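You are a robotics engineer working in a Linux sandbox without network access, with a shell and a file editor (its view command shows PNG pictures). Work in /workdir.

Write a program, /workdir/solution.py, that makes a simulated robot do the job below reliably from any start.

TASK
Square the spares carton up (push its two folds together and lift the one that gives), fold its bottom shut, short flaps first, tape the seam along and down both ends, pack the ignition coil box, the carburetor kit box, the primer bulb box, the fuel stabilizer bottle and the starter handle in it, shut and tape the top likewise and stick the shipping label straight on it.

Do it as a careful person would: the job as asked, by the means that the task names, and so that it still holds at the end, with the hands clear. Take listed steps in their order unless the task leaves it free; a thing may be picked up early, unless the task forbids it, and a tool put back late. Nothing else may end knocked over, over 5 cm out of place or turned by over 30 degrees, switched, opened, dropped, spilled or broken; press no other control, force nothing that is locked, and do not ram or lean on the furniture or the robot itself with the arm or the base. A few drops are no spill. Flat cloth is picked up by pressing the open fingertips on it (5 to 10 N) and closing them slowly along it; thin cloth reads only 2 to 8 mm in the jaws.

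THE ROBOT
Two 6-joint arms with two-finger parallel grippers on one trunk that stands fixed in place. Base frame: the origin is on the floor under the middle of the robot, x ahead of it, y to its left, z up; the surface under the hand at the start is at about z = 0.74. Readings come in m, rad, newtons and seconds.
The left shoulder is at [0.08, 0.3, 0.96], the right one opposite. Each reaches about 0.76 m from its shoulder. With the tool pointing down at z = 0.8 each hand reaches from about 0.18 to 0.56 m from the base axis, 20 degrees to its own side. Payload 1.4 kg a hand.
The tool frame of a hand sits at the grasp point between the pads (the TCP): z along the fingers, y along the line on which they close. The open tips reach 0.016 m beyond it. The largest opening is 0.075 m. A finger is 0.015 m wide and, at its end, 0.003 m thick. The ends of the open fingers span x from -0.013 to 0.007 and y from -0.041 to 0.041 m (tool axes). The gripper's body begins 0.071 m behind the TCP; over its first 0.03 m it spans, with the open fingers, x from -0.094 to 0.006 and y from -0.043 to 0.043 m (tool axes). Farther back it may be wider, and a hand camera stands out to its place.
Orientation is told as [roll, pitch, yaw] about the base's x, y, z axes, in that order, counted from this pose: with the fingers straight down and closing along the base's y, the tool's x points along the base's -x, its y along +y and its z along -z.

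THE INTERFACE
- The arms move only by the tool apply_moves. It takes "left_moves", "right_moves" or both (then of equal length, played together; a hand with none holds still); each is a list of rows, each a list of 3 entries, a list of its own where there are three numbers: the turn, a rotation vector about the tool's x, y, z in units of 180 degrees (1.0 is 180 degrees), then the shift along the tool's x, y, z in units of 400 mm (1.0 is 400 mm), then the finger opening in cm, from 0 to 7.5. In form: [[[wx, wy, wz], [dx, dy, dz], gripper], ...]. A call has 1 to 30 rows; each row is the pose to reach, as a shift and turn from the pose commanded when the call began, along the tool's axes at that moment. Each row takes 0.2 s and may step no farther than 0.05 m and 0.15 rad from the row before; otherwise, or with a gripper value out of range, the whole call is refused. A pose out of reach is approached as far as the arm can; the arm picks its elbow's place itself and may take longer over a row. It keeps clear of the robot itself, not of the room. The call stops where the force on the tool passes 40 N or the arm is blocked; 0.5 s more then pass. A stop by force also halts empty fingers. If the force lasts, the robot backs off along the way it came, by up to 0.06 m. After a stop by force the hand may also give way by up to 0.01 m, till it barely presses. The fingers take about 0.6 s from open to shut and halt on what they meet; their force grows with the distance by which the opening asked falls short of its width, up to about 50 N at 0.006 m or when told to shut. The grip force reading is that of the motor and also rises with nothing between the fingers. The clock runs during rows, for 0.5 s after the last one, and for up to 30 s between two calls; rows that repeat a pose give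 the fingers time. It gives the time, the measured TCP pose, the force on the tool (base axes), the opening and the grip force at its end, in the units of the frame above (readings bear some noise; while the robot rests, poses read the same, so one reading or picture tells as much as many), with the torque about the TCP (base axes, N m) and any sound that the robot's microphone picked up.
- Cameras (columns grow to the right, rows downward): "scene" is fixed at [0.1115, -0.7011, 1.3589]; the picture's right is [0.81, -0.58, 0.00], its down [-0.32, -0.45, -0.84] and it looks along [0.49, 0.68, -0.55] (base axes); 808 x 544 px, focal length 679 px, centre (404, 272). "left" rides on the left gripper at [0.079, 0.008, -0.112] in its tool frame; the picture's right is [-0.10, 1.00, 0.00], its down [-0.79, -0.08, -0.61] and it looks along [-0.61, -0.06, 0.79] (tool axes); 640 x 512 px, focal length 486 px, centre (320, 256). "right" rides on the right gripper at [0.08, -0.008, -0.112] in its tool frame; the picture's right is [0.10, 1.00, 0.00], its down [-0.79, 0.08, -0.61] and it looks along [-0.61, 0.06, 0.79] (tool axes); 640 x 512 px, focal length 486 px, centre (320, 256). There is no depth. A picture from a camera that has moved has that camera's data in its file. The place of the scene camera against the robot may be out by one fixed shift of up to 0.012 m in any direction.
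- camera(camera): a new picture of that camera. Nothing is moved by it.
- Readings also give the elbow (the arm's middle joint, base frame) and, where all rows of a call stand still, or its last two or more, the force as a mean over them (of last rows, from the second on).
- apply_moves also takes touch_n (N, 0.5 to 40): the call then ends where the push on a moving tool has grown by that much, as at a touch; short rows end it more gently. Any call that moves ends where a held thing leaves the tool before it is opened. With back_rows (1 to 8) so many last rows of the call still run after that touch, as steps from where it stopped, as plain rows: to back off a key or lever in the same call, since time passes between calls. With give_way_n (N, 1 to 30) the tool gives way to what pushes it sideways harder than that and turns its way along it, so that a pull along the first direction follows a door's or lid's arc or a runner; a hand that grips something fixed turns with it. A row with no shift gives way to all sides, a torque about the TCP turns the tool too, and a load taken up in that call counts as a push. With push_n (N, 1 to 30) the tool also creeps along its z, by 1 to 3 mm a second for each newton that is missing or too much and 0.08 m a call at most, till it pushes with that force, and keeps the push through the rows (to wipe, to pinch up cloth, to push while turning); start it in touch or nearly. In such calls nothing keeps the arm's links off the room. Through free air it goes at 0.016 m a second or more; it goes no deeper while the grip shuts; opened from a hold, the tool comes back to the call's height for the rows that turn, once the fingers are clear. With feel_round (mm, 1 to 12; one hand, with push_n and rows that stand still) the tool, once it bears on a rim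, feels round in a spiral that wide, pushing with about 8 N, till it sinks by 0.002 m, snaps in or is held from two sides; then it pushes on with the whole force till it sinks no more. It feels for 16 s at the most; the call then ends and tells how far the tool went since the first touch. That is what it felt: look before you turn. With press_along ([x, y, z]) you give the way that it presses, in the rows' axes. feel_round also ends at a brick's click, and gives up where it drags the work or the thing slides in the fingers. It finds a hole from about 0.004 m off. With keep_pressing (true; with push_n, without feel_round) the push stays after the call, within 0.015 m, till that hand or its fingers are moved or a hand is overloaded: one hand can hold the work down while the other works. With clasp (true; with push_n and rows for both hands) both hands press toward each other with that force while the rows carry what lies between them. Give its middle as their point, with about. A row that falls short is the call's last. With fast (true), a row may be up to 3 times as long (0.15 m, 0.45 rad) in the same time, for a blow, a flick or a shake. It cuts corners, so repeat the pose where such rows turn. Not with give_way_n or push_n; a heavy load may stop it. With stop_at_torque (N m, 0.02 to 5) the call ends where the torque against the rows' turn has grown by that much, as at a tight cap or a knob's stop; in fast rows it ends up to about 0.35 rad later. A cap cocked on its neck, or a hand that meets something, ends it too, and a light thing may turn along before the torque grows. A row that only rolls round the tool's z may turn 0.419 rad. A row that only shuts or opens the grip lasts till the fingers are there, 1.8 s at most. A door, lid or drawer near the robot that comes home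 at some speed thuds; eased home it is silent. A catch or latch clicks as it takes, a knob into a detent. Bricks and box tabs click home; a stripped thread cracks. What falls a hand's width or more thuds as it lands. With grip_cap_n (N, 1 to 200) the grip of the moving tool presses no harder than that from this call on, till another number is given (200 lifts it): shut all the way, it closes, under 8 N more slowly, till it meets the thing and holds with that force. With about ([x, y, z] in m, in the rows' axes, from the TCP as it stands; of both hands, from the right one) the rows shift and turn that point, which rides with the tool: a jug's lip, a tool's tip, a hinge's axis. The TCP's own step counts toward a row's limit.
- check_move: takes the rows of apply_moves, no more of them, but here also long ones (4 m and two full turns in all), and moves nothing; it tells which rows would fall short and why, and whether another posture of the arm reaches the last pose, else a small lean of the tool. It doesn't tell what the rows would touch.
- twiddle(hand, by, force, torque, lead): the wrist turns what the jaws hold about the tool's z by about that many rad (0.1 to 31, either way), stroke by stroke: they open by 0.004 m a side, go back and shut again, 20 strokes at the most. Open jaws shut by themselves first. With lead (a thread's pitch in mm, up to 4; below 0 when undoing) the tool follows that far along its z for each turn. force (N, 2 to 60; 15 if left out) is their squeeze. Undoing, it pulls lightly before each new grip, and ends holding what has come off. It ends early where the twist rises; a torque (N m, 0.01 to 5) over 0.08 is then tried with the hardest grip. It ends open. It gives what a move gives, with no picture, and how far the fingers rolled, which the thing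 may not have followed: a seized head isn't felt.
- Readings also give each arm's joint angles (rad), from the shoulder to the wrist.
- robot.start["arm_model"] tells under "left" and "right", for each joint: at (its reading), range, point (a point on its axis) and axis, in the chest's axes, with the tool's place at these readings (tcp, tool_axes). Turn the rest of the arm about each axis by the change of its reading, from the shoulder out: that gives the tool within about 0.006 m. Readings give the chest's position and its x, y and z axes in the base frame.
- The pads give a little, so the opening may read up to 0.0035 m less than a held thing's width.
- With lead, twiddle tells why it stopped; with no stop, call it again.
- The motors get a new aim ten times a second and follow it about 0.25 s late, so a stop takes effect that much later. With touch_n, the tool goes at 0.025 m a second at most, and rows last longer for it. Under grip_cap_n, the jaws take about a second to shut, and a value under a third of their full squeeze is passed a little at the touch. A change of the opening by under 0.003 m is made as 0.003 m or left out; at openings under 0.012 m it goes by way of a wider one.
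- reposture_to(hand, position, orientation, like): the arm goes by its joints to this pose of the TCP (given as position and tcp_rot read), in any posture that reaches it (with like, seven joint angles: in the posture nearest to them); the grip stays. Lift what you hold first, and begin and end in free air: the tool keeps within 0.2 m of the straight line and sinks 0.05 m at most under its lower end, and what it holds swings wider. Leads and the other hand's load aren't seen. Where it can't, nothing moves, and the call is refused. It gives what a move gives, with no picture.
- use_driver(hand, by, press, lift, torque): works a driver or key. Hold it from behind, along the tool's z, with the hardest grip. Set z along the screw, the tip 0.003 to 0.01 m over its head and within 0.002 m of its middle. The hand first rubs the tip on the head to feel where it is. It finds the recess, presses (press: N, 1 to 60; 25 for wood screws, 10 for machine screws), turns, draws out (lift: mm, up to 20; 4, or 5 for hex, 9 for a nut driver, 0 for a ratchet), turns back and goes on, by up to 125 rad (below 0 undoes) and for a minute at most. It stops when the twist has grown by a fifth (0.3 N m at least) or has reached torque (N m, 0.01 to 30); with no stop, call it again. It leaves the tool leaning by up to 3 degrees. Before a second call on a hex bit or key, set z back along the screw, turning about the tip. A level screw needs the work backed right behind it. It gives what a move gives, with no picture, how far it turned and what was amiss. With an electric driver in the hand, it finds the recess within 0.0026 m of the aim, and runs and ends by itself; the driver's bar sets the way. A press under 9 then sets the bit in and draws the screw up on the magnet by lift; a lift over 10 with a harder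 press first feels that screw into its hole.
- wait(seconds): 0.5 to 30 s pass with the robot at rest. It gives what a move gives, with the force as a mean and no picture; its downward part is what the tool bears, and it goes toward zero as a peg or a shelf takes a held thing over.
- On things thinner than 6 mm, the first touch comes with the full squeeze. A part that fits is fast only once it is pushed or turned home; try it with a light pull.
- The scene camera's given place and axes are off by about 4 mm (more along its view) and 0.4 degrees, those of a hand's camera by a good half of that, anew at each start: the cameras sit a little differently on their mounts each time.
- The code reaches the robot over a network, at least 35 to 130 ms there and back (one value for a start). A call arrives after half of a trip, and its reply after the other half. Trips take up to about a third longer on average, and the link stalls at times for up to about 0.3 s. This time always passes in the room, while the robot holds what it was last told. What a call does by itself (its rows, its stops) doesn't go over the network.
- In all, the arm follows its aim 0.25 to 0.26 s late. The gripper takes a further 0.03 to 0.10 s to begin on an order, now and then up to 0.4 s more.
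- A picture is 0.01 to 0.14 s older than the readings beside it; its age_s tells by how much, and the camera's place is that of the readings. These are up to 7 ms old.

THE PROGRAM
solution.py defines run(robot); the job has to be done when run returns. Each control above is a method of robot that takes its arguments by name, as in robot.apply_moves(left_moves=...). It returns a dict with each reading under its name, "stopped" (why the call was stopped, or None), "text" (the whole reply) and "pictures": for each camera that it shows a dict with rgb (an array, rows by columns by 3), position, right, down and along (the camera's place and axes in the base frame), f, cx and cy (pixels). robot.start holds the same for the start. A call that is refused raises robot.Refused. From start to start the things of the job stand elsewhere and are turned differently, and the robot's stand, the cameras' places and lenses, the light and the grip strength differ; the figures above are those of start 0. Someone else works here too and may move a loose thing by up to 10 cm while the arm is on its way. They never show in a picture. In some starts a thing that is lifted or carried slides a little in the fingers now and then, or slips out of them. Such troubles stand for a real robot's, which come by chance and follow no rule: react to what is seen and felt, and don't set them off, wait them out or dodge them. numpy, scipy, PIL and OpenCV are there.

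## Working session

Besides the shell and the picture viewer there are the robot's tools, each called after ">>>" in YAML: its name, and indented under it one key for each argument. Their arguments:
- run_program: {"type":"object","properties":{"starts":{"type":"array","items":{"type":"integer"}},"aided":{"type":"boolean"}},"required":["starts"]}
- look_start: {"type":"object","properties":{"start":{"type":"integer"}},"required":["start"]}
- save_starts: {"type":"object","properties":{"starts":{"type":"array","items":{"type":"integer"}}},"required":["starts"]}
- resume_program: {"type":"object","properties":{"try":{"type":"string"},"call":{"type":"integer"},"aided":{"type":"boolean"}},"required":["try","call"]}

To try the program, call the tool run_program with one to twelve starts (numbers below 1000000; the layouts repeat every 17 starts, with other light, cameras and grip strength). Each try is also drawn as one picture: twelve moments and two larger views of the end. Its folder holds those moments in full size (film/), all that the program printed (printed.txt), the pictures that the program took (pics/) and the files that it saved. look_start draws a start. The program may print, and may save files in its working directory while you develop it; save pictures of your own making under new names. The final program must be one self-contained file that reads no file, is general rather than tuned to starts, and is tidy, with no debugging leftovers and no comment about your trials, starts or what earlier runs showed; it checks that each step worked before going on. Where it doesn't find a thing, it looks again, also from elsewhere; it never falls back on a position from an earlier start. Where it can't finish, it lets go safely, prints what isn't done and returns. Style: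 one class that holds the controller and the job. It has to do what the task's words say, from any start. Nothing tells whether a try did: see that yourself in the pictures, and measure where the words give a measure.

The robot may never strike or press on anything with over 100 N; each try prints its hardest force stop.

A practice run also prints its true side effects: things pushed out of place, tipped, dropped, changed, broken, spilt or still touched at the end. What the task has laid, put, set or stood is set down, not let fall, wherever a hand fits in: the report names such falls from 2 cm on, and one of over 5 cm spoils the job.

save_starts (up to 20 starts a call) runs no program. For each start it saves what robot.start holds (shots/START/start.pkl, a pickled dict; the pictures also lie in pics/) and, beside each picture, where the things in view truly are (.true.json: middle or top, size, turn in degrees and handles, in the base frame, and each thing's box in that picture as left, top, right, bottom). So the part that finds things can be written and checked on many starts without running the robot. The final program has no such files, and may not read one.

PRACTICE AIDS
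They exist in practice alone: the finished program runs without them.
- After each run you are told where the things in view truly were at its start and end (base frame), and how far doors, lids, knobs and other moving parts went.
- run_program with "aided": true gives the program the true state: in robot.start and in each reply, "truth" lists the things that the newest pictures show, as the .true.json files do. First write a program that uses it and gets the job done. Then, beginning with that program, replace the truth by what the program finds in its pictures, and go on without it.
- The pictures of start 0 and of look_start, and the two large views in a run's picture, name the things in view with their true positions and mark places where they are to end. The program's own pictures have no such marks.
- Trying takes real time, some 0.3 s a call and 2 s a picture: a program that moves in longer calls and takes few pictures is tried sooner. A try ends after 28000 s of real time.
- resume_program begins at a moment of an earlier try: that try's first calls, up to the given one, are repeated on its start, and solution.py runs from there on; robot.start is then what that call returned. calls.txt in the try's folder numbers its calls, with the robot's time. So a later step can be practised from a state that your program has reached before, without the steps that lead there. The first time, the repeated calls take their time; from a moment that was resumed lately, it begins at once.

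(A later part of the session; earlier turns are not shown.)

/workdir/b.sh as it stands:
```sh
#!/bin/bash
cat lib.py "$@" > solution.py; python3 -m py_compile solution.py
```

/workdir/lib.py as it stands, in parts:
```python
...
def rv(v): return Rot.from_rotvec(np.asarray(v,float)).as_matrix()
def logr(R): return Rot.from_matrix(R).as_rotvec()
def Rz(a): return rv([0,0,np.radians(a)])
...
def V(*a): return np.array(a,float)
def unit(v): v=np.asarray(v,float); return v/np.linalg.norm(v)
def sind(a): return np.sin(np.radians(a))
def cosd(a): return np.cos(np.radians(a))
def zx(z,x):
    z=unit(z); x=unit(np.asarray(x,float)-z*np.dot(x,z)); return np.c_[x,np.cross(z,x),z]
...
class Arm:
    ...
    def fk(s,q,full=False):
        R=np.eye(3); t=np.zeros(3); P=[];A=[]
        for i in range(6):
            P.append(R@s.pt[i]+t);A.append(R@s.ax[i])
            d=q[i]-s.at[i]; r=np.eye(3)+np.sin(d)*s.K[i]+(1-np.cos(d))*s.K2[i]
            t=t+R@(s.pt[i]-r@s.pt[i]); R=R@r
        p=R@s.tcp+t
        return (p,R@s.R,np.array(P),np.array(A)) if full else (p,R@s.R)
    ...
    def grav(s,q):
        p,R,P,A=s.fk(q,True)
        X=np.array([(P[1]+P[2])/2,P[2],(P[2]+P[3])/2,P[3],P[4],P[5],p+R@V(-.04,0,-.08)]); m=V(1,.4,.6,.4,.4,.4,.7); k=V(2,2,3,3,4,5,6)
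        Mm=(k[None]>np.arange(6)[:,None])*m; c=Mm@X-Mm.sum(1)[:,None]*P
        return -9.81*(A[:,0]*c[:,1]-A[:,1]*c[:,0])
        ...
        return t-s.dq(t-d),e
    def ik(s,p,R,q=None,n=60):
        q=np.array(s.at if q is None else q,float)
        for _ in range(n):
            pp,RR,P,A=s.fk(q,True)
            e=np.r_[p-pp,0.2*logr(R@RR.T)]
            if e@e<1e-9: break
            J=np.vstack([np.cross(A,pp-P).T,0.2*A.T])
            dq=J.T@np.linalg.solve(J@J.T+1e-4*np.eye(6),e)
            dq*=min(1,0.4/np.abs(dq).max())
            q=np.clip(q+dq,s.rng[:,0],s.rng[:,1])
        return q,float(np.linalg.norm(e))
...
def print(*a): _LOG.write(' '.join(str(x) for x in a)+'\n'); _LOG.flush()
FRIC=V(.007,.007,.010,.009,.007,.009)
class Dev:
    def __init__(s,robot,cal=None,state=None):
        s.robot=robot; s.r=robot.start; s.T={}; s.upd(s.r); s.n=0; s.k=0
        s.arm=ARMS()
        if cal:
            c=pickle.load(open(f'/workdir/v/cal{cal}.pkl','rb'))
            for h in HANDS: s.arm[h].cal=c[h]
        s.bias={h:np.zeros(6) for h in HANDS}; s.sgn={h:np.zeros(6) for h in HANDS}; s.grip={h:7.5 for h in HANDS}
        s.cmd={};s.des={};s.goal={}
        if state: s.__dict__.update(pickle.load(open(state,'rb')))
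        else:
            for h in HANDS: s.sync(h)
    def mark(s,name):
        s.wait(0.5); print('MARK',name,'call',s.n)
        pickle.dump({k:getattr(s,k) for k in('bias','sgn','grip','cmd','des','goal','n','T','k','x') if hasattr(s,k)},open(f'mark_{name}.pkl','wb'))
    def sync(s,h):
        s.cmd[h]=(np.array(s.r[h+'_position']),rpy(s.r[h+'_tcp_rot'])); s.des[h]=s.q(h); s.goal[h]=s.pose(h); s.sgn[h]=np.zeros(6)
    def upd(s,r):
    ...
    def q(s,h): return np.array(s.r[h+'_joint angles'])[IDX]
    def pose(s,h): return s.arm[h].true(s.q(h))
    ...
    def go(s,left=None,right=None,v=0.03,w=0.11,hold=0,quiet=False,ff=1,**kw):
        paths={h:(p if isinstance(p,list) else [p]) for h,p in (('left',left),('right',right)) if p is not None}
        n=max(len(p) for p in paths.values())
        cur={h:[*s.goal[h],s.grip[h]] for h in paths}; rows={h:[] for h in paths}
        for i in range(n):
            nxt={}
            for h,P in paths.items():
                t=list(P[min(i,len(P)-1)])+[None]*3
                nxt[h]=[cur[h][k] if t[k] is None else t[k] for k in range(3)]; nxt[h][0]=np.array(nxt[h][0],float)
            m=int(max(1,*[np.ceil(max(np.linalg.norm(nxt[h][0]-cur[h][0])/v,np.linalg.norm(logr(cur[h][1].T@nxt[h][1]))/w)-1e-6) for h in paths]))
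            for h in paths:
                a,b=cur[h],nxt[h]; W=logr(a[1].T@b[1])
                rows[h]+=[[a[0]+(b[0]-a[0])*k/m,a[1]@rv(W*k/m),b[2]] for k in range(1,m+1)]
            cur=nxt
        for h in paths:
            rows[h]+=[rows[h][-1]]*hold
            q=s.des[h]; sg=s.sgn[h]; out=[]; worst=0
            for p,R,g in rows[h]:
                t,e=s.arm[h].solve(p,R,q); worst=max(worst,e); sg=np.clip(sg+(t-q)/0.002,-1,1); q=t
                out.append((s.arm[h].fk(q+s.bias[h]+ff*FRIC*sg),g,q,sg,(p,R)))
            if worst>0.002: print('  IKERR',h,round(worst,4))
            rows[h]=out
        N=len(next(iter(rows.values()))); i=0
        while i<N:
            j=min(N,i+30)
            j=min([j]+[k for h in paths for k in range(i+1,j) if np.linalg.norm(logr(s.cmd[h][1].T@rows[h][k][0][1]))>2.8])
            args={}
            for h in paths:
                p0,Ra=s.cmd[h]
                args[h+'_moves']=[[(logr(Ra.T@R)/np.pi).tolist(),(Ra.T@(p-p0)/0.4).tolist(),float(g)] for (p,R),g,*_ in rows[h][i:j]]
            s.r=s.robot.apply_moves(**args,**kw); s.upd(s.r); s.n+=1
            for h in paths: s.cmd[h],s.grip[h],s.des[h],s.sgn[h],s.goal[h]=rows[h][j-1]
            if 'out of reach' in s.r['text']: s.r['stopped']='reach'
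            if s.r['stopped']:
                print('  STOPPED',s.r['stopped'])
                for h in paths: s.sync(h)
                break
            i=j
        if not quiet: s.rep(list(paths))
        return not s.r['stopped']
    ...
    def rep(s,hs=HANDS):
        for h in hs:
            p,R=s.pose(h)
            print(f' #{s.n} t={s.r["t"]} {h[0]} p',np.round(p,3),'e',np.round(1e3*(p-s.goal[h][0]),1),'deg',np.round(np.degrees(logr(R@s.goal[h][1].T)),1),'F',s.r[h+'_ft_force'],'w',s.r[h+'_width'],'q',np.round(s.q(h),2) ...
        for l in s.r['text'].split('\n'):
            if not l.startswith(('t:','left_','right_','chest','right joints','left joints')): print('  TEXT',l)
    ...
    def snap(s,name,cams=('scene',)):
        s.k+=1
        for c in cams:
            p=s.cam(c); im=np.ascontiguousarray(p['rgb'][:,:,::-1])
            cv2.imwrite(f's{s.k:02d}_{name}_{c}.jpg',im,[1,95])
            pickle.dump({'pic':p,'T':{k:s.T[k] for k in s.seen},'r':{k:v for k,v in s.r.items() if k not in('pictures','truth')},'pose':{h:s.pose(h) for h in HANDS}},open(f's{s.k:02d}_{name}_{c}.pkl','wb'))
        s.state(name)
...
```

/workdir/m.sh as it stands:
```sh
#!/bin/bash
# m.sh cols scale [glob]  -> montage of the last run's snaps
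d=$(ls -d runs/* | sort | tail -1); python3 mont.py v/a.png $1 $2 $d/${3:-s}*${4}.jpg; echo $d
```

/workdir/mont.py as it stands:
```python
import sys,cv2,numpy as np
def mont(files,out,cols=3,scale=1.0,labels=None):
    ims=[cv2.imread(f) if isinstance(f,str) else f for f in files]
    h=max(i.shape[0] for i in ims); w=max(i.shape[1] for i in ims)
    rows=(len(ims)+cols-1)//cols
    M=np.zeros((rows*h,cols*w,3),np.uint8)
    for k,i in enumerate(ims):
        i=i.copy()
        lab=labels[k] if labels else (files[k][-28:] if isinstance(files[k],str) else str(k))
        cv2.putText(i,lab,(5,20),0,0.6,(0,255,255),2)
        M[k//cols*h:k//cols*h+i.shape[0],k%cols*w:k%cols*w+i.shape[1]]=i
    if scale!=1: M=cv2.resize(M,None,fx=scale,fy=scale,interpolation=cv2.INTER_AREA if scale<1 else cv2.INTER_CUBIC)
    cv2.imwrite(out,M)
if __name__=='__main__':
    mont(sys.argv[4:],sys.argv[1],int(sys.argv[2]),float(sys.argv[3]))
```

View /workdir/v/a.png

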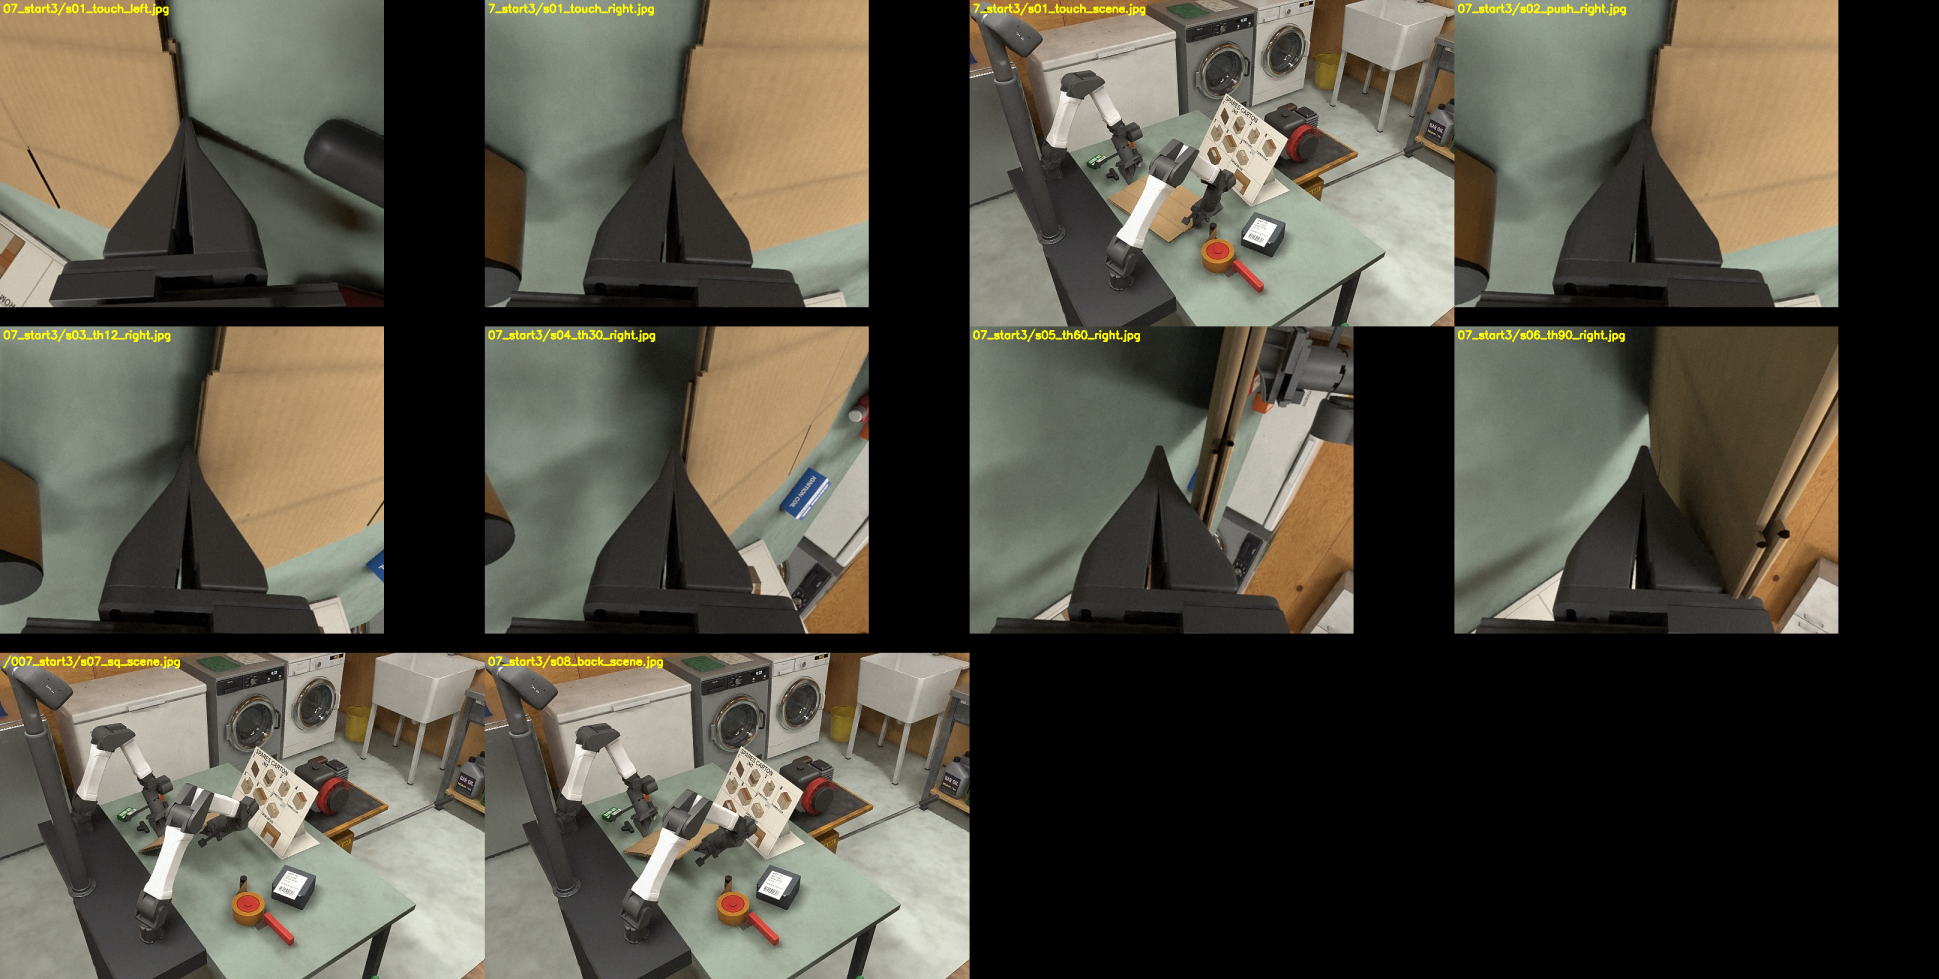

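```bash
cd /workdir; python3 - <<'E'
s=open('lib.py').read()
s=s.replace("    def ik(s,","""    def jac(s,q,at=V(0,0,0)):
        p,R,P,A=s.fk(q,True); return np.vstack([np.cross(A,p+R@at-P).T,A.T])
    def ik(s,""")
s=s.replace("cur={h:[*s.goal[h],s.grip[h]] for h in paths}","cur={h:[*s.goal[h],s.grip[h],s.push[h]] for h in paths}")
s=s.replace("for k in range(3)]; nxt","for k in range(4)]; nxt").replace("+[None]*3","+[None]*4")
s=s.replace("np.linalg.norm(logr(cur[h][1].T@nxt[h][1]))/w)","np.linalg.norm(logr(cur[h][1].T@nxt[h][1]))/w,np.linalg.norm(nxt[h][3]-cur[h][3])/2)")
s=s.replace("a[1]@rv(W*k/m),b[2]] for","a[1]@rv(W*k/m),b[2],a[3]+(b[3]-a[3])*k/m] for")
s=s.replace("for p,R,g in rows[h]:","for p,R,g,F in rows[h]:")
s=s.replace("out.append((s.arm[h].fk(q+s.bias[h]+ff*FRIC*sg),g,q,sg,(p,R)))","qc=q+s.bias[h]+ff*FRIC*sg+s.arm[h].jac(q,s.at[h])[:3].T@F/KP; out.append((s.arm[h].fk(qc),g,q,sg,(p,R),F,qc))")
s=s.replace("s.sgn[h],s.goal[h]=rows[h][j-1]","s.sgn[h],s.goal[h],s.push[h],s.qc[h]=rows[h][j-1]")
s=s.replace("s.cmd={};s.des={};s.goal={}","s.cmd={};s.des={};s.goal={};s.push={};s.qc={};s.at={h:V(0,0,.014) for h in HANDS}")
s=s.replace("s.goal[h]=s.pose(h); s.sgn[h]=np.zeros(6)","s.goal[h]=s.pose(h); s.sgn[h]=np.zeros(6); s.push[h]=np.zeros(3); s.qc[h]=s.q(h)")
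s=s.replace("'goal','n','T'","'goal','push','qc','at','n','T'")
s=s.replace("class Dev:","KP=V(80,80,80,12,12,12)\nclass Dev:")
s=s.replace("        for l in s.r['text']","""            open('kp.txt','a').write(json.dumps([h,(s.q(h)-s.qc[h]).tolist(),(s.arm[h].jac(s.q(h)).T@np.r_[s.r[h+'_ft_force'],s.r[h+'_wrist_torque']]).tolist(),s.sgn[h].tolist(),s.arm[h].grav(s.q(h)).tolist()])+'\\n')
        for l in s.r['text']""")
s=s.replace(",'eq',np.round(1e3*(s.q(h)-s.des[h])).astype(int),''.join('+' if x>.5 else '-' if x<-.5 else '0' for x in s.sgn[h]))",")")
open('lib.py','w').write(s)
E
cat > e2.py <<'E'
def run(robot):
    d=Dev(robot,3)
    c=d.T['spares carton']; o=V(*c['centre'][:2],0.74); C=Rz(c['yaw']); ex,ey=C[:,0],C[:,1]
    def tool(dirn,phi): return zx(dirn*cosd(phi)-UP*sind(phi),-ey)
    def at(tip,R,g=0,F=None): return (tip-0.016*R[:,2]+0.003*R[:,0],R,g,F)
    A=o-0.107*ex; B=o+0.105*ex
    Rl=tool(ex,60); Rr=tool(-ex,70)
    d.go(left=at(A-0.015*ex+0.06*UP,Rl),right=at(B+0.168*ex+0.06*UP,Rr))
    d.go(left=at(A-0.015*ex+0.02*UP,Rl),right=at(B+0.168*ex+0.02*UP,Rr))
    d.go(left=at(A-0.015*ex-0.004*UP,Rl),right=at(B+0.168*ex-0.004*UP,Rr),v=0.005)
    d.go(left=[at(A-0.015*ex,Rl),at(A+0.002*ex,Rl)],right=[at(B+0.168*ex-.002*UP,Rr),at(B+0.15*ex-.002*UP,Rr)],v=0.004)
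    d.snap('touch',['scene','left','right']); d.mark('touch')
    for F in (5,10,15,20,25,30):
        d.go(left=(None,None,None,F*ex),right=(None,None,None,-F*ex),hold=3); d.snap(f'F{F}',['right'])
        if d.T['spares carton back wall']['now']<165: break
    d.snap('sq')
E
./b.sh e2.py
```

```text
(no output)
```

>>> run_program:
  starts: [3]
  aided: true

```text
start 3: the program ran to its end; ended at 19 s after 21 calls; force stops 0; side effects: spares carton is still touched; spares carton right is still touched; picture: runs/008_start3/film.png
truly, at the start (base frame, m): spares carton middle [0.357, 0.124, 0.742], turned -76.0 degrees; ignition coil box middle [0.568, 0.298, 0.758], turned -24.0 degrees; spares carton inside top [0.316, 0.114, 0.818], turned -76.0 degrees; carburetor kit box middle [0.275, 0.443, 0.752], turned 23.0 degrees; primer bulb box middle [0.443, 0.494, 0.756], turned -74.0 degrees; fuel stabilizer bottle middle [0.397, 0.355, 0.753], turned -61.0 degrees; starter handle middle [0.289, 0.322, 0.75], turned -93.0 degrees; shipping label middle [0.549, -0.338, 0.815], turned -63.0 degrees; spares carton back bottom flap middle [0.308, -0.042, 0.751], turned to 0.0 degrees (shut 90.0, open 0.0); spares carton right bottom flap middle [0.319, -0.071, 0.744], turned to -0.0 degrees (shut 90.0, open 0.0); spares carton front bottom flap middle [0.273, 0.103, 0.742], turned to 0.0 degrees (shut 90.0, open 0.0); spares carton back wall middle [0.392, -0.022, 0.751], turned to 178.0 degrees (shut 90.0, open 0.0); spares carton left bottom flap middle [0.27, 0.134, 0.748], turned to 0.0 degrees (shut 90.0, open 0.0); spares carton right wall middle [0.399, -0.052, 0.744], turned to 2.0 degrees (shut 90.0, open 0.0); spares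 carton left wall middle [0.35, 0.153, 0.748], turned to 2.0 degrees (shut 90.0, open 0.0); spares carton back top flap middle [0.476, -0.002, 0.751], turned to 0.0 degrees (shut 90.0, open 0.0)
truly, at the end (base frame, m): spares carton middle [0.357, 0.125, 0.742], turned -76.0 degrees; spares carton inside top [0.316, 0.115, 0.819], turned -76.0 degrees; carburetor kit box middle [0.275, 0.443, 0.752], turned 23.0 degrees; primer bulb box middle [0.443, 0.494, 0.756], turned -74.0 degrees; fuel stabilizer bottle middle [0.397, 0.355, 0.753], turned -61.0 degrees; starter handle middle [0.289, 0.322, 0.75], turned -93.0 degrees; shipping label middle [0.549, -0.338, 0.815], turned -63.0 degrees; spares carton right wall middle [0.399, -0.05, 0.744], turned to 2.0 degrees (shut 90.0, open 0.0); spares carton left wall middle [0.35, 0.154, 0.748], turned to 2.0 degrees (shut 90.0, open 0.0); spares carton back wall middle [0.392, -0.021, 0.751], turned to 178.0 degrees (shut 90.0, open 0.0); spares carton right bottom flap middle [0.319, -0.069, 0.744], turned to -0.0 degrees (shut 90.0, open 0.0); spares carton left bottom flap middle [0.27, 0.135, 0.748], turned to 0.0 degrees (shut 90.0, open 0.0); spares carton right top flap middle [0.479, -0.031, 0.744], turned to -0.0 degrees (shut 90.0, open 0.0); spares carton left top flap middle [0.43, 0.173, 0.748], turned to 0.0 degrees (shut 90.0, open 0.0); spares carton back bottom flap middle [0.308, -0.041, 0.751], turned to 0.0 degrees (shut 90.0, open 0.0); spares carton front bottom flap middle [0.273, 0.105, 0.742], turned to -0.0 degrees (shut 90.0, open 0.0)
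truly, parts that move: spares carton back bottom flap turns from 90 (shut) to 0 (open) degrees: 0 at the start, 0 to 0 on the way, 0 at the end; spares carton right bottom flap turns from 90 (shut) to 0 (open) degrees: -0 at the start, -0 to -0 on the way, -0 at the end; spares carton front bottom flap turns from 90 (shut) to 0 (open) degrees: 0 at the start, 0 to 0 on the way, -0 at the end; spares carton back wall turns from 90 (shut) to 0 (open) degrees: 178 at the start, 178 to 178 on the way, 178 at the end; spares carton left bottom flap turns from 90 (shut) to 0 (open) degrees: 0 at the start, 0 to 0 on the way, 0 at the end; spares carton right wall turns from 90 (shut) to 0 (open) degrees: 2 at the start, 2 to 2 on the way, 2 at the end; spares carton left wall turns from 90 (shut) to 0 (open) degrees: 2 at the start, 2 to 2 on the way, 2 at the end; spares carton back top flap turns from 90 (shut) to 0 (open) degrees: 0 at the start, 0 to 0 on the way, 0 at the end
```

```bash
cd /workdir; d=$(./m.sh 4 0.5); cat $d/log.txt; python3 -c "
import json,numpy as np
D=[json.loads(l) for l in open('$d/kp.txt')]
e=np.array([x[1] for x in D]);t=np.array([x[2] for x in D])
for j in range(6): k=e[:,j]@t[:,j]/(e[:,j]@e[:,j]); print(j,k,np.std(t[:,j]-k*e[:,j]),np.abs(t[:,j]).max())"
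```

```text
 #1 t=2.4 l p [0.322 0.25  0.816] e [-0.4  0.7  2.4] deg [ 0.3 -0.4  0.1] F [0.3, 0.2, 1.3] w 0.0 q [-0.14  0.32  2.26  0.51  1.06  0.13]
 #1 t=2.4 r p [ 0.423 -0.147  0.817] e [ 1.2 -0.2  2.3] deg [-0.3 -0.4 -0.3] F [-2.1, -1.0, 0.9] w 0.0 q [0.26 0.7  1.55 0.83 1.22 0.01]
 #2 t=3.4 l p [0.322 0.249 0.775] e [-1.1 -0.3  1.1] deg [-0.   0.1  0.3] F [-0.4, 0.0, 0.0] w 0.0 q [-0.14  0.45  2.31  0.34  1.05  0.14]
 #2 t=3.4 r p [ 0.422 -0.149  0.778] e [ 0.3 -1.7  2.8] deg [-0.1 -0.3 -0. ] F [0.6, 0.3, 0.6] w 0.0 q [0.26 0.78 1.6  0.71 1.22 0.  ]
 #3 t=5.0 l p [0.323 0.25  0.754] e [0.2 0.6 3.8] deg [-0.3  0.   0.6] F [-0.6, 1.9, 5.3] w 0.0 q [-0.15  0.53  2.31  0.26  1.05  0.14]
 #3 t=5.0 r p [ 0.422 -0.149  0.754] e [ 0.8 -1.9  2.7] deg [-0.1 -0.3 -0.1] F [0.5, -0.5, 0.4] w 0.0 q [0.26 0.83 1.61 0.65 1.22 0.  ]
 #4 t=6.7 l p [0.327 0.235 0.754] e [0.7 2.2 0.2] deg [ 0.9 -0.4 -0. ] F [-0.3, 0.5, 0.0] w 0.0 q [-0.08  0.52  2.31  0.23  1.07  0.2 ]
 #4 t=6.7 r p [ 0.415 -0.129  0.754] e [-1.6  0.4  1. ] deg [-0.   0.1  0.3] F [1.2, -0.2, -0.3] w 0.0 q [0.31 0.83 1.61 0.64 1.22 0.05]
== touch #7 carton [0.357, 0.124, 0.742] -76.0 0  kbf=0 ktf=0 kw=178 fbf=0 lbf=0 ltf=0 lw=2 rbf=0 rw=2
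MARK touch call 8
 #9 t=9.8 l p [0.327 0.233 0.755] e [ 0.1 -0.1  0.7] deg [ 0.4 -0.3  0. ] F [0.2, 4.9, 0.1] w 0.0 q [-0.08  0.52  2.32  0.22  1.06  0.2 ]
 #9 t=9.8 r p [ 0.415 -0.126  0.754] e [-2.4  3.6  0.8] deg [ 0.3  0.2 -0. ] F [0.6, -5.4, -1.1] w 0.0 q [0.31 0.83 1.61 0.63 1.21 0.06]
== F5 #10 carton [0.357, 0.125, 0.742] -76.0 0  kbf=0 ktf=0 kw=178 fbf=0 lbf=0 ltf=0 lw=2 rbf=0 rw=2
 #11 t=11.6 l p [0.327 0.232 0.755] e [ 0.5 -0.9  1. ] deg [ 0.2 -0.4 -0.1] F [-2.4, 8.8, 0.6] w 0.0 q [-0.08  0.52  2.32  0.22  1.06  0.2 ]
 #11 t=11.6 r p [ 0.414 -0.125  0.754] e [-2.7  4.8  1. ] deg [0.6 0.1 0.2] F [2.8, -8.1, 1.4] w 0.0 q [0.31 0.83 1.61 0.63 1.21 0.06]
== F10 #12 carton [0.357, 0.125, 0.742] -76.0 0  kbf=0 ktf=0 kw=178 fbf=0 lbf=0 ltf=0 lw=2 rbf=0 rw=2
 #13 t=13.4 l p [0.327 0.231 0.755] e [ 0.4 -1.9  1.3] deg [ 0.  -0.4 -0.2] F [-3.0, 13.0, -0.2] w 0.0 q [-0.08  0.52  2.32  0.22  1.06  0.2 ]
 #13 t=13.4 r p [ 0.414 -0.123  0.754] e [-2.8  6.2  1.1] deg [0.7 0.1 0.2] F [3.5, -13.1, 0.7] w 0.0 q [0.32 0.83 1.61 0.62 1.2  0.06]
== F15 #14 carton [0.357, 0.125, 0.742] -76.0 0  kbf=0 ktf=0 kw=178 fbf=0 lbf=0 ltf=0 lw=2 rbf=0 rw=2
 #15 t=15.3 l p [0.327 0.23  0.755] e [ 0.5 -2.7  1.5] deg [-0.1 -0.5 -0.3] F [-3.0, 17.2, 0.3] w 0.0 q [-0.08  0.52  2.32  0.22  1.05  0.2 ]
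 #15 t=15.3 r p [ 0.414 -0.121  0.755] e [-2.8  8.1  2. ] deg [1.  0.  0.3] F [6.0, -17.7, 1.6] w 0.0 q [0.32 0.83 1.61 0.62 1.2  0.06]
== F20 #16 carton [0.357, 0.125, 0.742] -76.0 0  kbf=0 ktf=0 kw=178 fbf=0 lbf=0 ltf=0 lw=2 rbf=0 rw=2
 #17 t=17.1 l p [0.328 0.23  0.756] e [ 0.9 -3.1  1.7] deg [-0.2 -0.6 -0.3] F [-3.8, 21.0, 0.5] w 0.0 q [-0.08  0.52  2.32  0.22  1.05  0.2 ]
 #17 t=17.1 r p [ 0.414 -0.119  0.755] e [-3.2 10.   2.1] deg [ 1.2 -0.   0.5] F [5.8, -21.2, 0.5] w 0.0 q [0.32 0.83 1.61 0.62 1.2  0.06]
== F25 #18 carton [0.357, 0.125, 0.742] -77.0 0  kbf=0 ktf=0 kw=178 fbf=0 lbf=0 ltf=0 lw=2 rbf=0 rw=2
 #19 t=19.0 l p [0.327 0.229 0.756] e [ 0.7 -4.3  1.9] deg [-0.4 -0.5 -0.4] F [-5.8, 26.2, 1.2] w 0.0 q [-0.07  0.52  2.32  0.22  1.05  0.2 ]
 #19 t=19.0 r p [ 0.414 -0.118  0.755] e [-3.4 11.1  2.2] deg [ 1.3 -0.   0.6] F [6.1, -25.4, -0.3] w 0.0 q [0.32 0.83 1.61 0.62 1.19 0.06]
== F30 #20 carton [0.357, 0.125, 0.742] -76.0 0  kbf=0 kw=178 fbf=0 lbf=0 ltf=0 lw=2 rbf=0 rtf=0 rw=2
== sq #21 carton [0.357, 0.125, 0.742] -76.0 0  kbf=0 kw=178 fbf=0 lbf=0 ltf=0 lw=2 rbf=0 rtf=0 rw=2
0 76.33392308005969 0.32087778905302844 10.126201747860454
1 23.283012342239935 0.36274589427768694 1.1489656495200045
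2 62.08848992956627 0.3017833103598982 1.617706505580347
3 8.701036335805162 0.18980488320994252 0.9344132819830083
4 10.608968162427889 0.10137901625554536 4.2268092298199305
5 10.38245458872711 0.06702417076894741 1.0438193308159782
```

View /workdir/v/a.png

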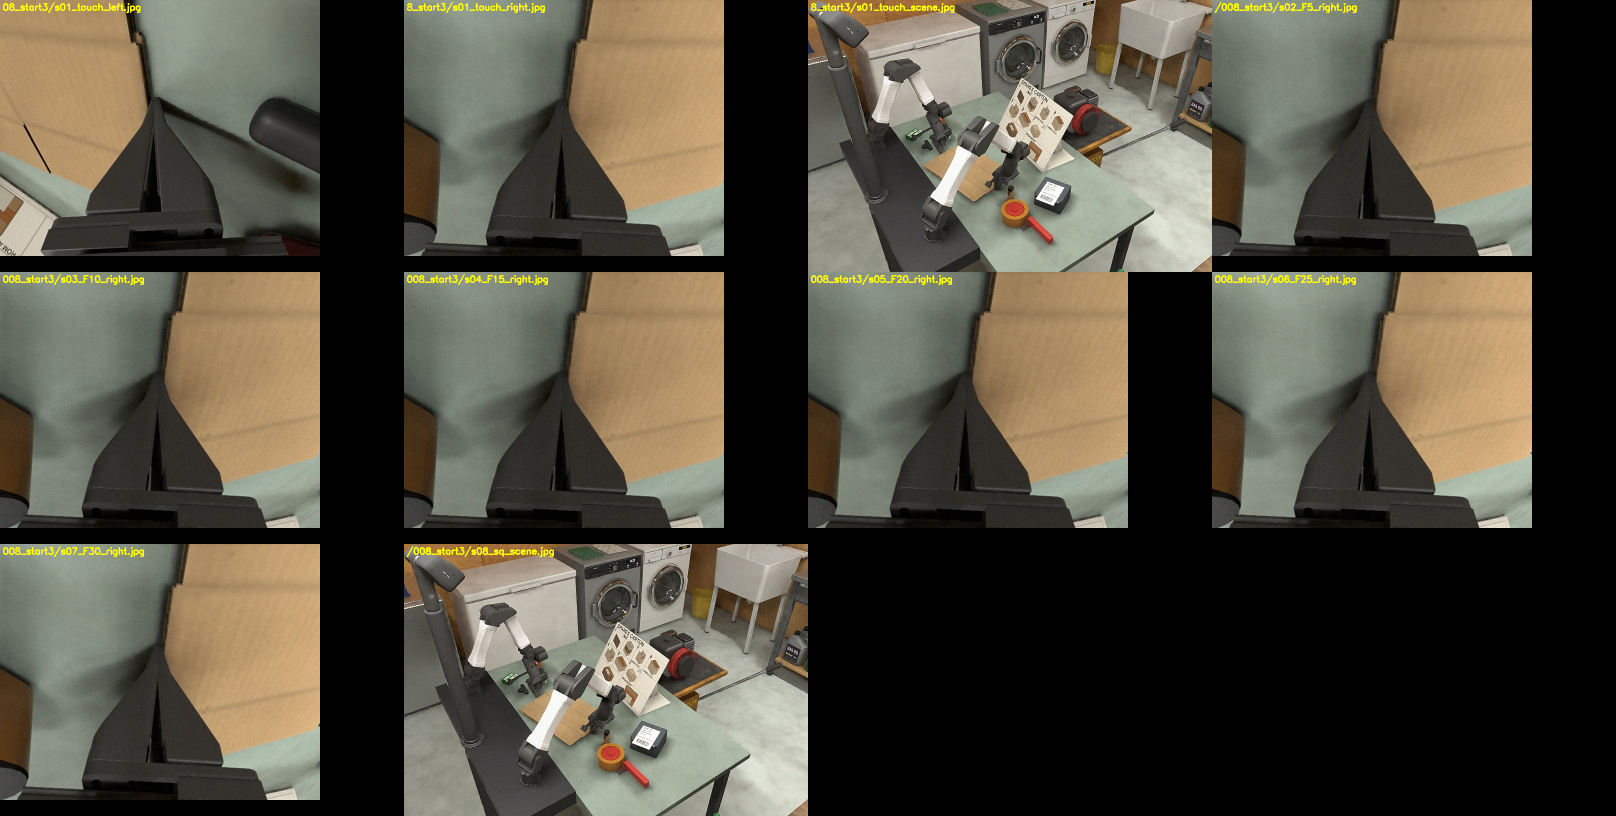

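```bash
cd /workdir; sed -i 's/KP=V(80,80,80,12,12,12)/KP=V(80,80,80,10,10,10)/' lib.py
cat > e2.py <<'E'
def run(robot):
    d=Dev(robot,3,'/workdir/runs/008_start3/mark_touch.pkl')
    c=d.T['spares carton']; o=V(*c['centre'][:2],0.74); C=Rz(c['yaw']); ex,ey=C[:,0],C[:,1]
    def tool(dirn,phi): return zx(dirn*cosd(phi)-UP*sind(phi),-ey)
    def at(tip,R,g=0,F=None): return (tip-0.016*R[:,2]+0.003*R[:,0],R,g,F)
    A=o-0.107*ex; B=o+0.105*ex
    Rl=tool(ex,60); Rr=tool(-ex,70)
    F=25
    d.go(left=(None,None,None,F*ex),right=(None,None,None,-F*ex),hold=3)
    p=d.goal['right'][0]
    for z in (0.005,0.01,0.02,0.03,0.045):
        d.go(right=(p+z*UP,None,None,-F*unit(ex+UP*z/0.36)),v=0.002); d.snap(f'z{z}',['right'])
        if d.T['spares carton back wall']['now']<150: break
    d.snap('sq',['scene','left'])
E
./b.sh e2.py
```

```text
(no output)
```

>>> resume_program:
  try: "008_start3"
  call: 8
  aided: true

```text
start 3: the program ran to its end; ended at 20 s after 13 calls; force stops 0; side effects: spares carton is still touched; spares carton right is still touched; picture: runs/009_start3/film.png
truly, at the start (base frame, m): spares carton middle [0.357, 0.124, 0.742], turned -76.0 degrees; ignition coil box middle [0.568, 0.298, 0.758], turned -24.0 degrees; spares carton inside top [0.316, 0.114, 0.818], turned -76.0 degrees; carburetor kit box middle [0.275, 0.443, 0.752], turned 23.0 degrees; primer bulb box middle [0.443, 0.494, 0.756], turned -74.0 degrees; fuel stabilizer bottle middle [0.397, 0.355, 0.753], turned -61.0 degrees; starter handle middle [0.289, 0.322, 0.75], turned -93.0 degrees; shipping label middle [0.549, -0.338, 0.815], turned -63.0 degrees; spares carton back bottom flap middle [0.308, -0.042, 0.751], turned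 to 0.0 degrees (shut 90.0, open 0.0); spares carton right bottom flap middle [0.319, -0.071, 0.744], turned to -0.0 degrees (shut 90.0, open 0.0); spares carton front bottom flap middle [0.273, 0.103, 0.742], turned to 0.0 degrees (shut 90.0, open 0.0); spares carton back wall middle [0.392, -0.022, 0.751], turned to 178.0 degrees (shut 90.0, open 0.0); spares carton left bottom flap middle [0.27, 0.134, 0.748], turned to 0.0 degrees (shut 90.0, open 0.0); spares carton right wall middle [0.399, -0.052, 0.744], turned to 2.0 degrees (shut 90.0, open 0.0); spares carton left wall middle [0.35, 0.153, 0.748], turned to 2.0 degrees (shut 90.0, open 0.0); spares carton back top flap middle [0.476, -0.002, 0.751], turned to 0.0 degrees (shut 90.0, open 0.0)
truly, at the end (base frame, m): spares carton middle [0.357, 0.125, 0.753], turned -77.0 degrees; ignition coil box middle [0.568, 0.298, 0.758], turned -24.0 degrees; spares carton inside top [0.314, 0.123, 0.829], turned -77.0 degrees; carburetor kit box middle [0.275, 0.443, 0.752], turned 23.0 degrees; primer bulb box middle [0.443, 0.494, 0.756], turned -74.0 degrees; fuel stabilizer bottle middle [0.397, 0.355, 0.753], turned -61.0 degrees; starter handle middle [0.289, 0.322, 0.75], turned -93.0 degrees; shipping label middle [0.549, -0.338, 0.815], turned -63.0 degrees; spares carton left wall middle [0.35, 0.155, 0.756], turned to 2.0 degrees (shut 90.0, open 0.0); spares carton right wall middle [0.398, -0.049, 0.774], turned to 2.0 degrees (shut 90.0, open 0.0); spares carton back wall middle [0.391, -0.019, 0.778], turned to 178.0 degrees (shut 90.0, open 0.0); spares carton left bottom flap middle [0.269, 0.136, 0.756], turned to 0.0 degrees (shut 90.0, open 0.0); spares carton right bottom flap middle [0.318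, -0.068, 0.774], turned to -0.0 degrees (shut 90.0, open 0.0); spares carton left top flap middle [0.43, 0.174, 0.756], turned to 0.0 degrees (shut 90.0, open 0.0); spares carton back bottom flap middle [0.307, -0.039, 0.778], turned to 0.0 degrees (shut 90.0, open 0.0); spares carton front bottom flap middle [0.273, 0.105, 0.753], turned to -0.0 degrees (shut 90.0, open 0.0)
truly, parts that move: spares carton back bottom flap turns from 90 (shut) to 0 (open) degrees: 0 at the start, 0 to 0 on the way, 0 at the end; spares carton right bottom flap turns from 90 (shut) to 0 (open) degrees: -0 at the start, -0 to -0 on the way, -0 at the end; spares carton front bottom flap turns from 90 (shut) to 0 (open) degrees: 0 at the start, 0 to 0 on the way, -0 at the end; spares carton back wall turns from 90 (shut) to 0 (open) degrees: 178 at the start, 178 to 178 on the way, 178 at the end; spares carton left bottom flap turns from 90 (shut) to 0 (open) degrees: 0 at the start, 0 to 0 on the way, 0 at the end; spares carton right wall turns from 90 (shut) to 0 (open) degrees: 2 at the start, 2 to 2 on the way, 2 at the end; spares carton left wall turns from 90 (shut) to 0 (open) degrees: 2 at the start, 2 to 2 on the way, 2 at the end; spares carton back top flap turns from 90 (shut) to 0 (open) degrees: 0 at the start, 0 to 0 on the way, 0 at the end
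```

```bash
cd /workdir; d=$(./m.sh 4 0.5); cat $d/log.txt
```

```text
 #9 t=11.8 l p [0.327 0.229 0.756] e [ 0.5 -3.9  1.9] deg [-0.6 -0.6 -0.4] F [-4.8, 22.4, 0.3] w 0.0 q [-0.08  0.52  2.32  0.22  1.04  0.2 ]
 #9 t=11.8 r p [ 0.414 -0.119  0.755] e [-2.8 10.   2.4] deg [1.5 0.  0.4] F [5.8, -22.6, 0.0] w 0.0 q [0.32 0.83 1.61 0.62 1.19 0.07]
 #10 t=12.9 r p [ 0.414 -0.119  0.756] e [-3.6 10.1 -1.7] deg [1.5 0.3 0.4] F [4.8, -22.8, -0.1] w 0.0 q [0.32 0.83 1.61 0.63 1.19 0.07]
== z0.005 #11 carton [0.357, 0.125, 0.742] -77.0 0  kbf=0 kw=178 lbf=0 ltf=0 lw=2 rbf=0 rtf=0 rw=2
 #12 t=14.2 r p [ 0.414 -0.119  0.759] e [-3.  10.3 -4. ] deg [1.4 0.5 0.4] F [5.3, -22.6, -0.9] w 0.0 q [0.32 0.83 1.6  0.64 1.19 0.06]
== z0.01 #13 carton [0.357, 0.125, 0.743] -77.0 0  kbf=0 kw=178 lbf=0 ltf=0 lw=2 rbf=0 rtf=0 rw=2
 #14 t=15.8 r p [ 0.413 -0.119  0.768] e [-3.9 10.  -5.3] deg [1.4 0.6 0.4] F [5.0, -22.3, -0.7] w 0.0 q [0.32 0.81 1.6  0.67 1.19 0.06]
== z0.02 #15 carton [0.357, 0.125, 0.745] -77.0 2  kbf=0 kw=178 lbf=0 ltf=0 lw=2 rbf=0 rtf=0 rw=2
 #16 t=17.5 r p [ 0.413 -0.12   0.778] e [-4.5  9.9 -4.7] deg [1.4 0.8 0.4] F [5.5, -21.4, 0.2] w 0.0 q [0.32 0.78 1.59 0.7  1.19 0.06]
== z0.03 #17 carton [0.357, 0.125, 0.748] -77.0 4  kbf=0 kw=178 lbf=0 ltf=0 lw=2 rbf=0 rtf=0 rw=2
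 #18 t=19.7 r p [ 0.413 -0.118  0.793] e [-4.1 11.  -5.2] deg [1.6 1.1 0.4] F [4.4, -22.6, 2.1] w 0.0 q [0.32 0.76 1.57 0.75 1.18 0.06]
== z0.045 #19 carton [0.357, 0.125, 0.753] -77.0 6  kbf=0 kw=178 lbf=0 ltf=0 lw=2 rbf=0 rtf=0 rw=2
== sq #21 carton [0.357, 0.125, 0.753] -77.0 6  kbf=0 kw=178 fbf=0 lbf=0 ltf=0 lw=2 rbf=0 rw=2
```

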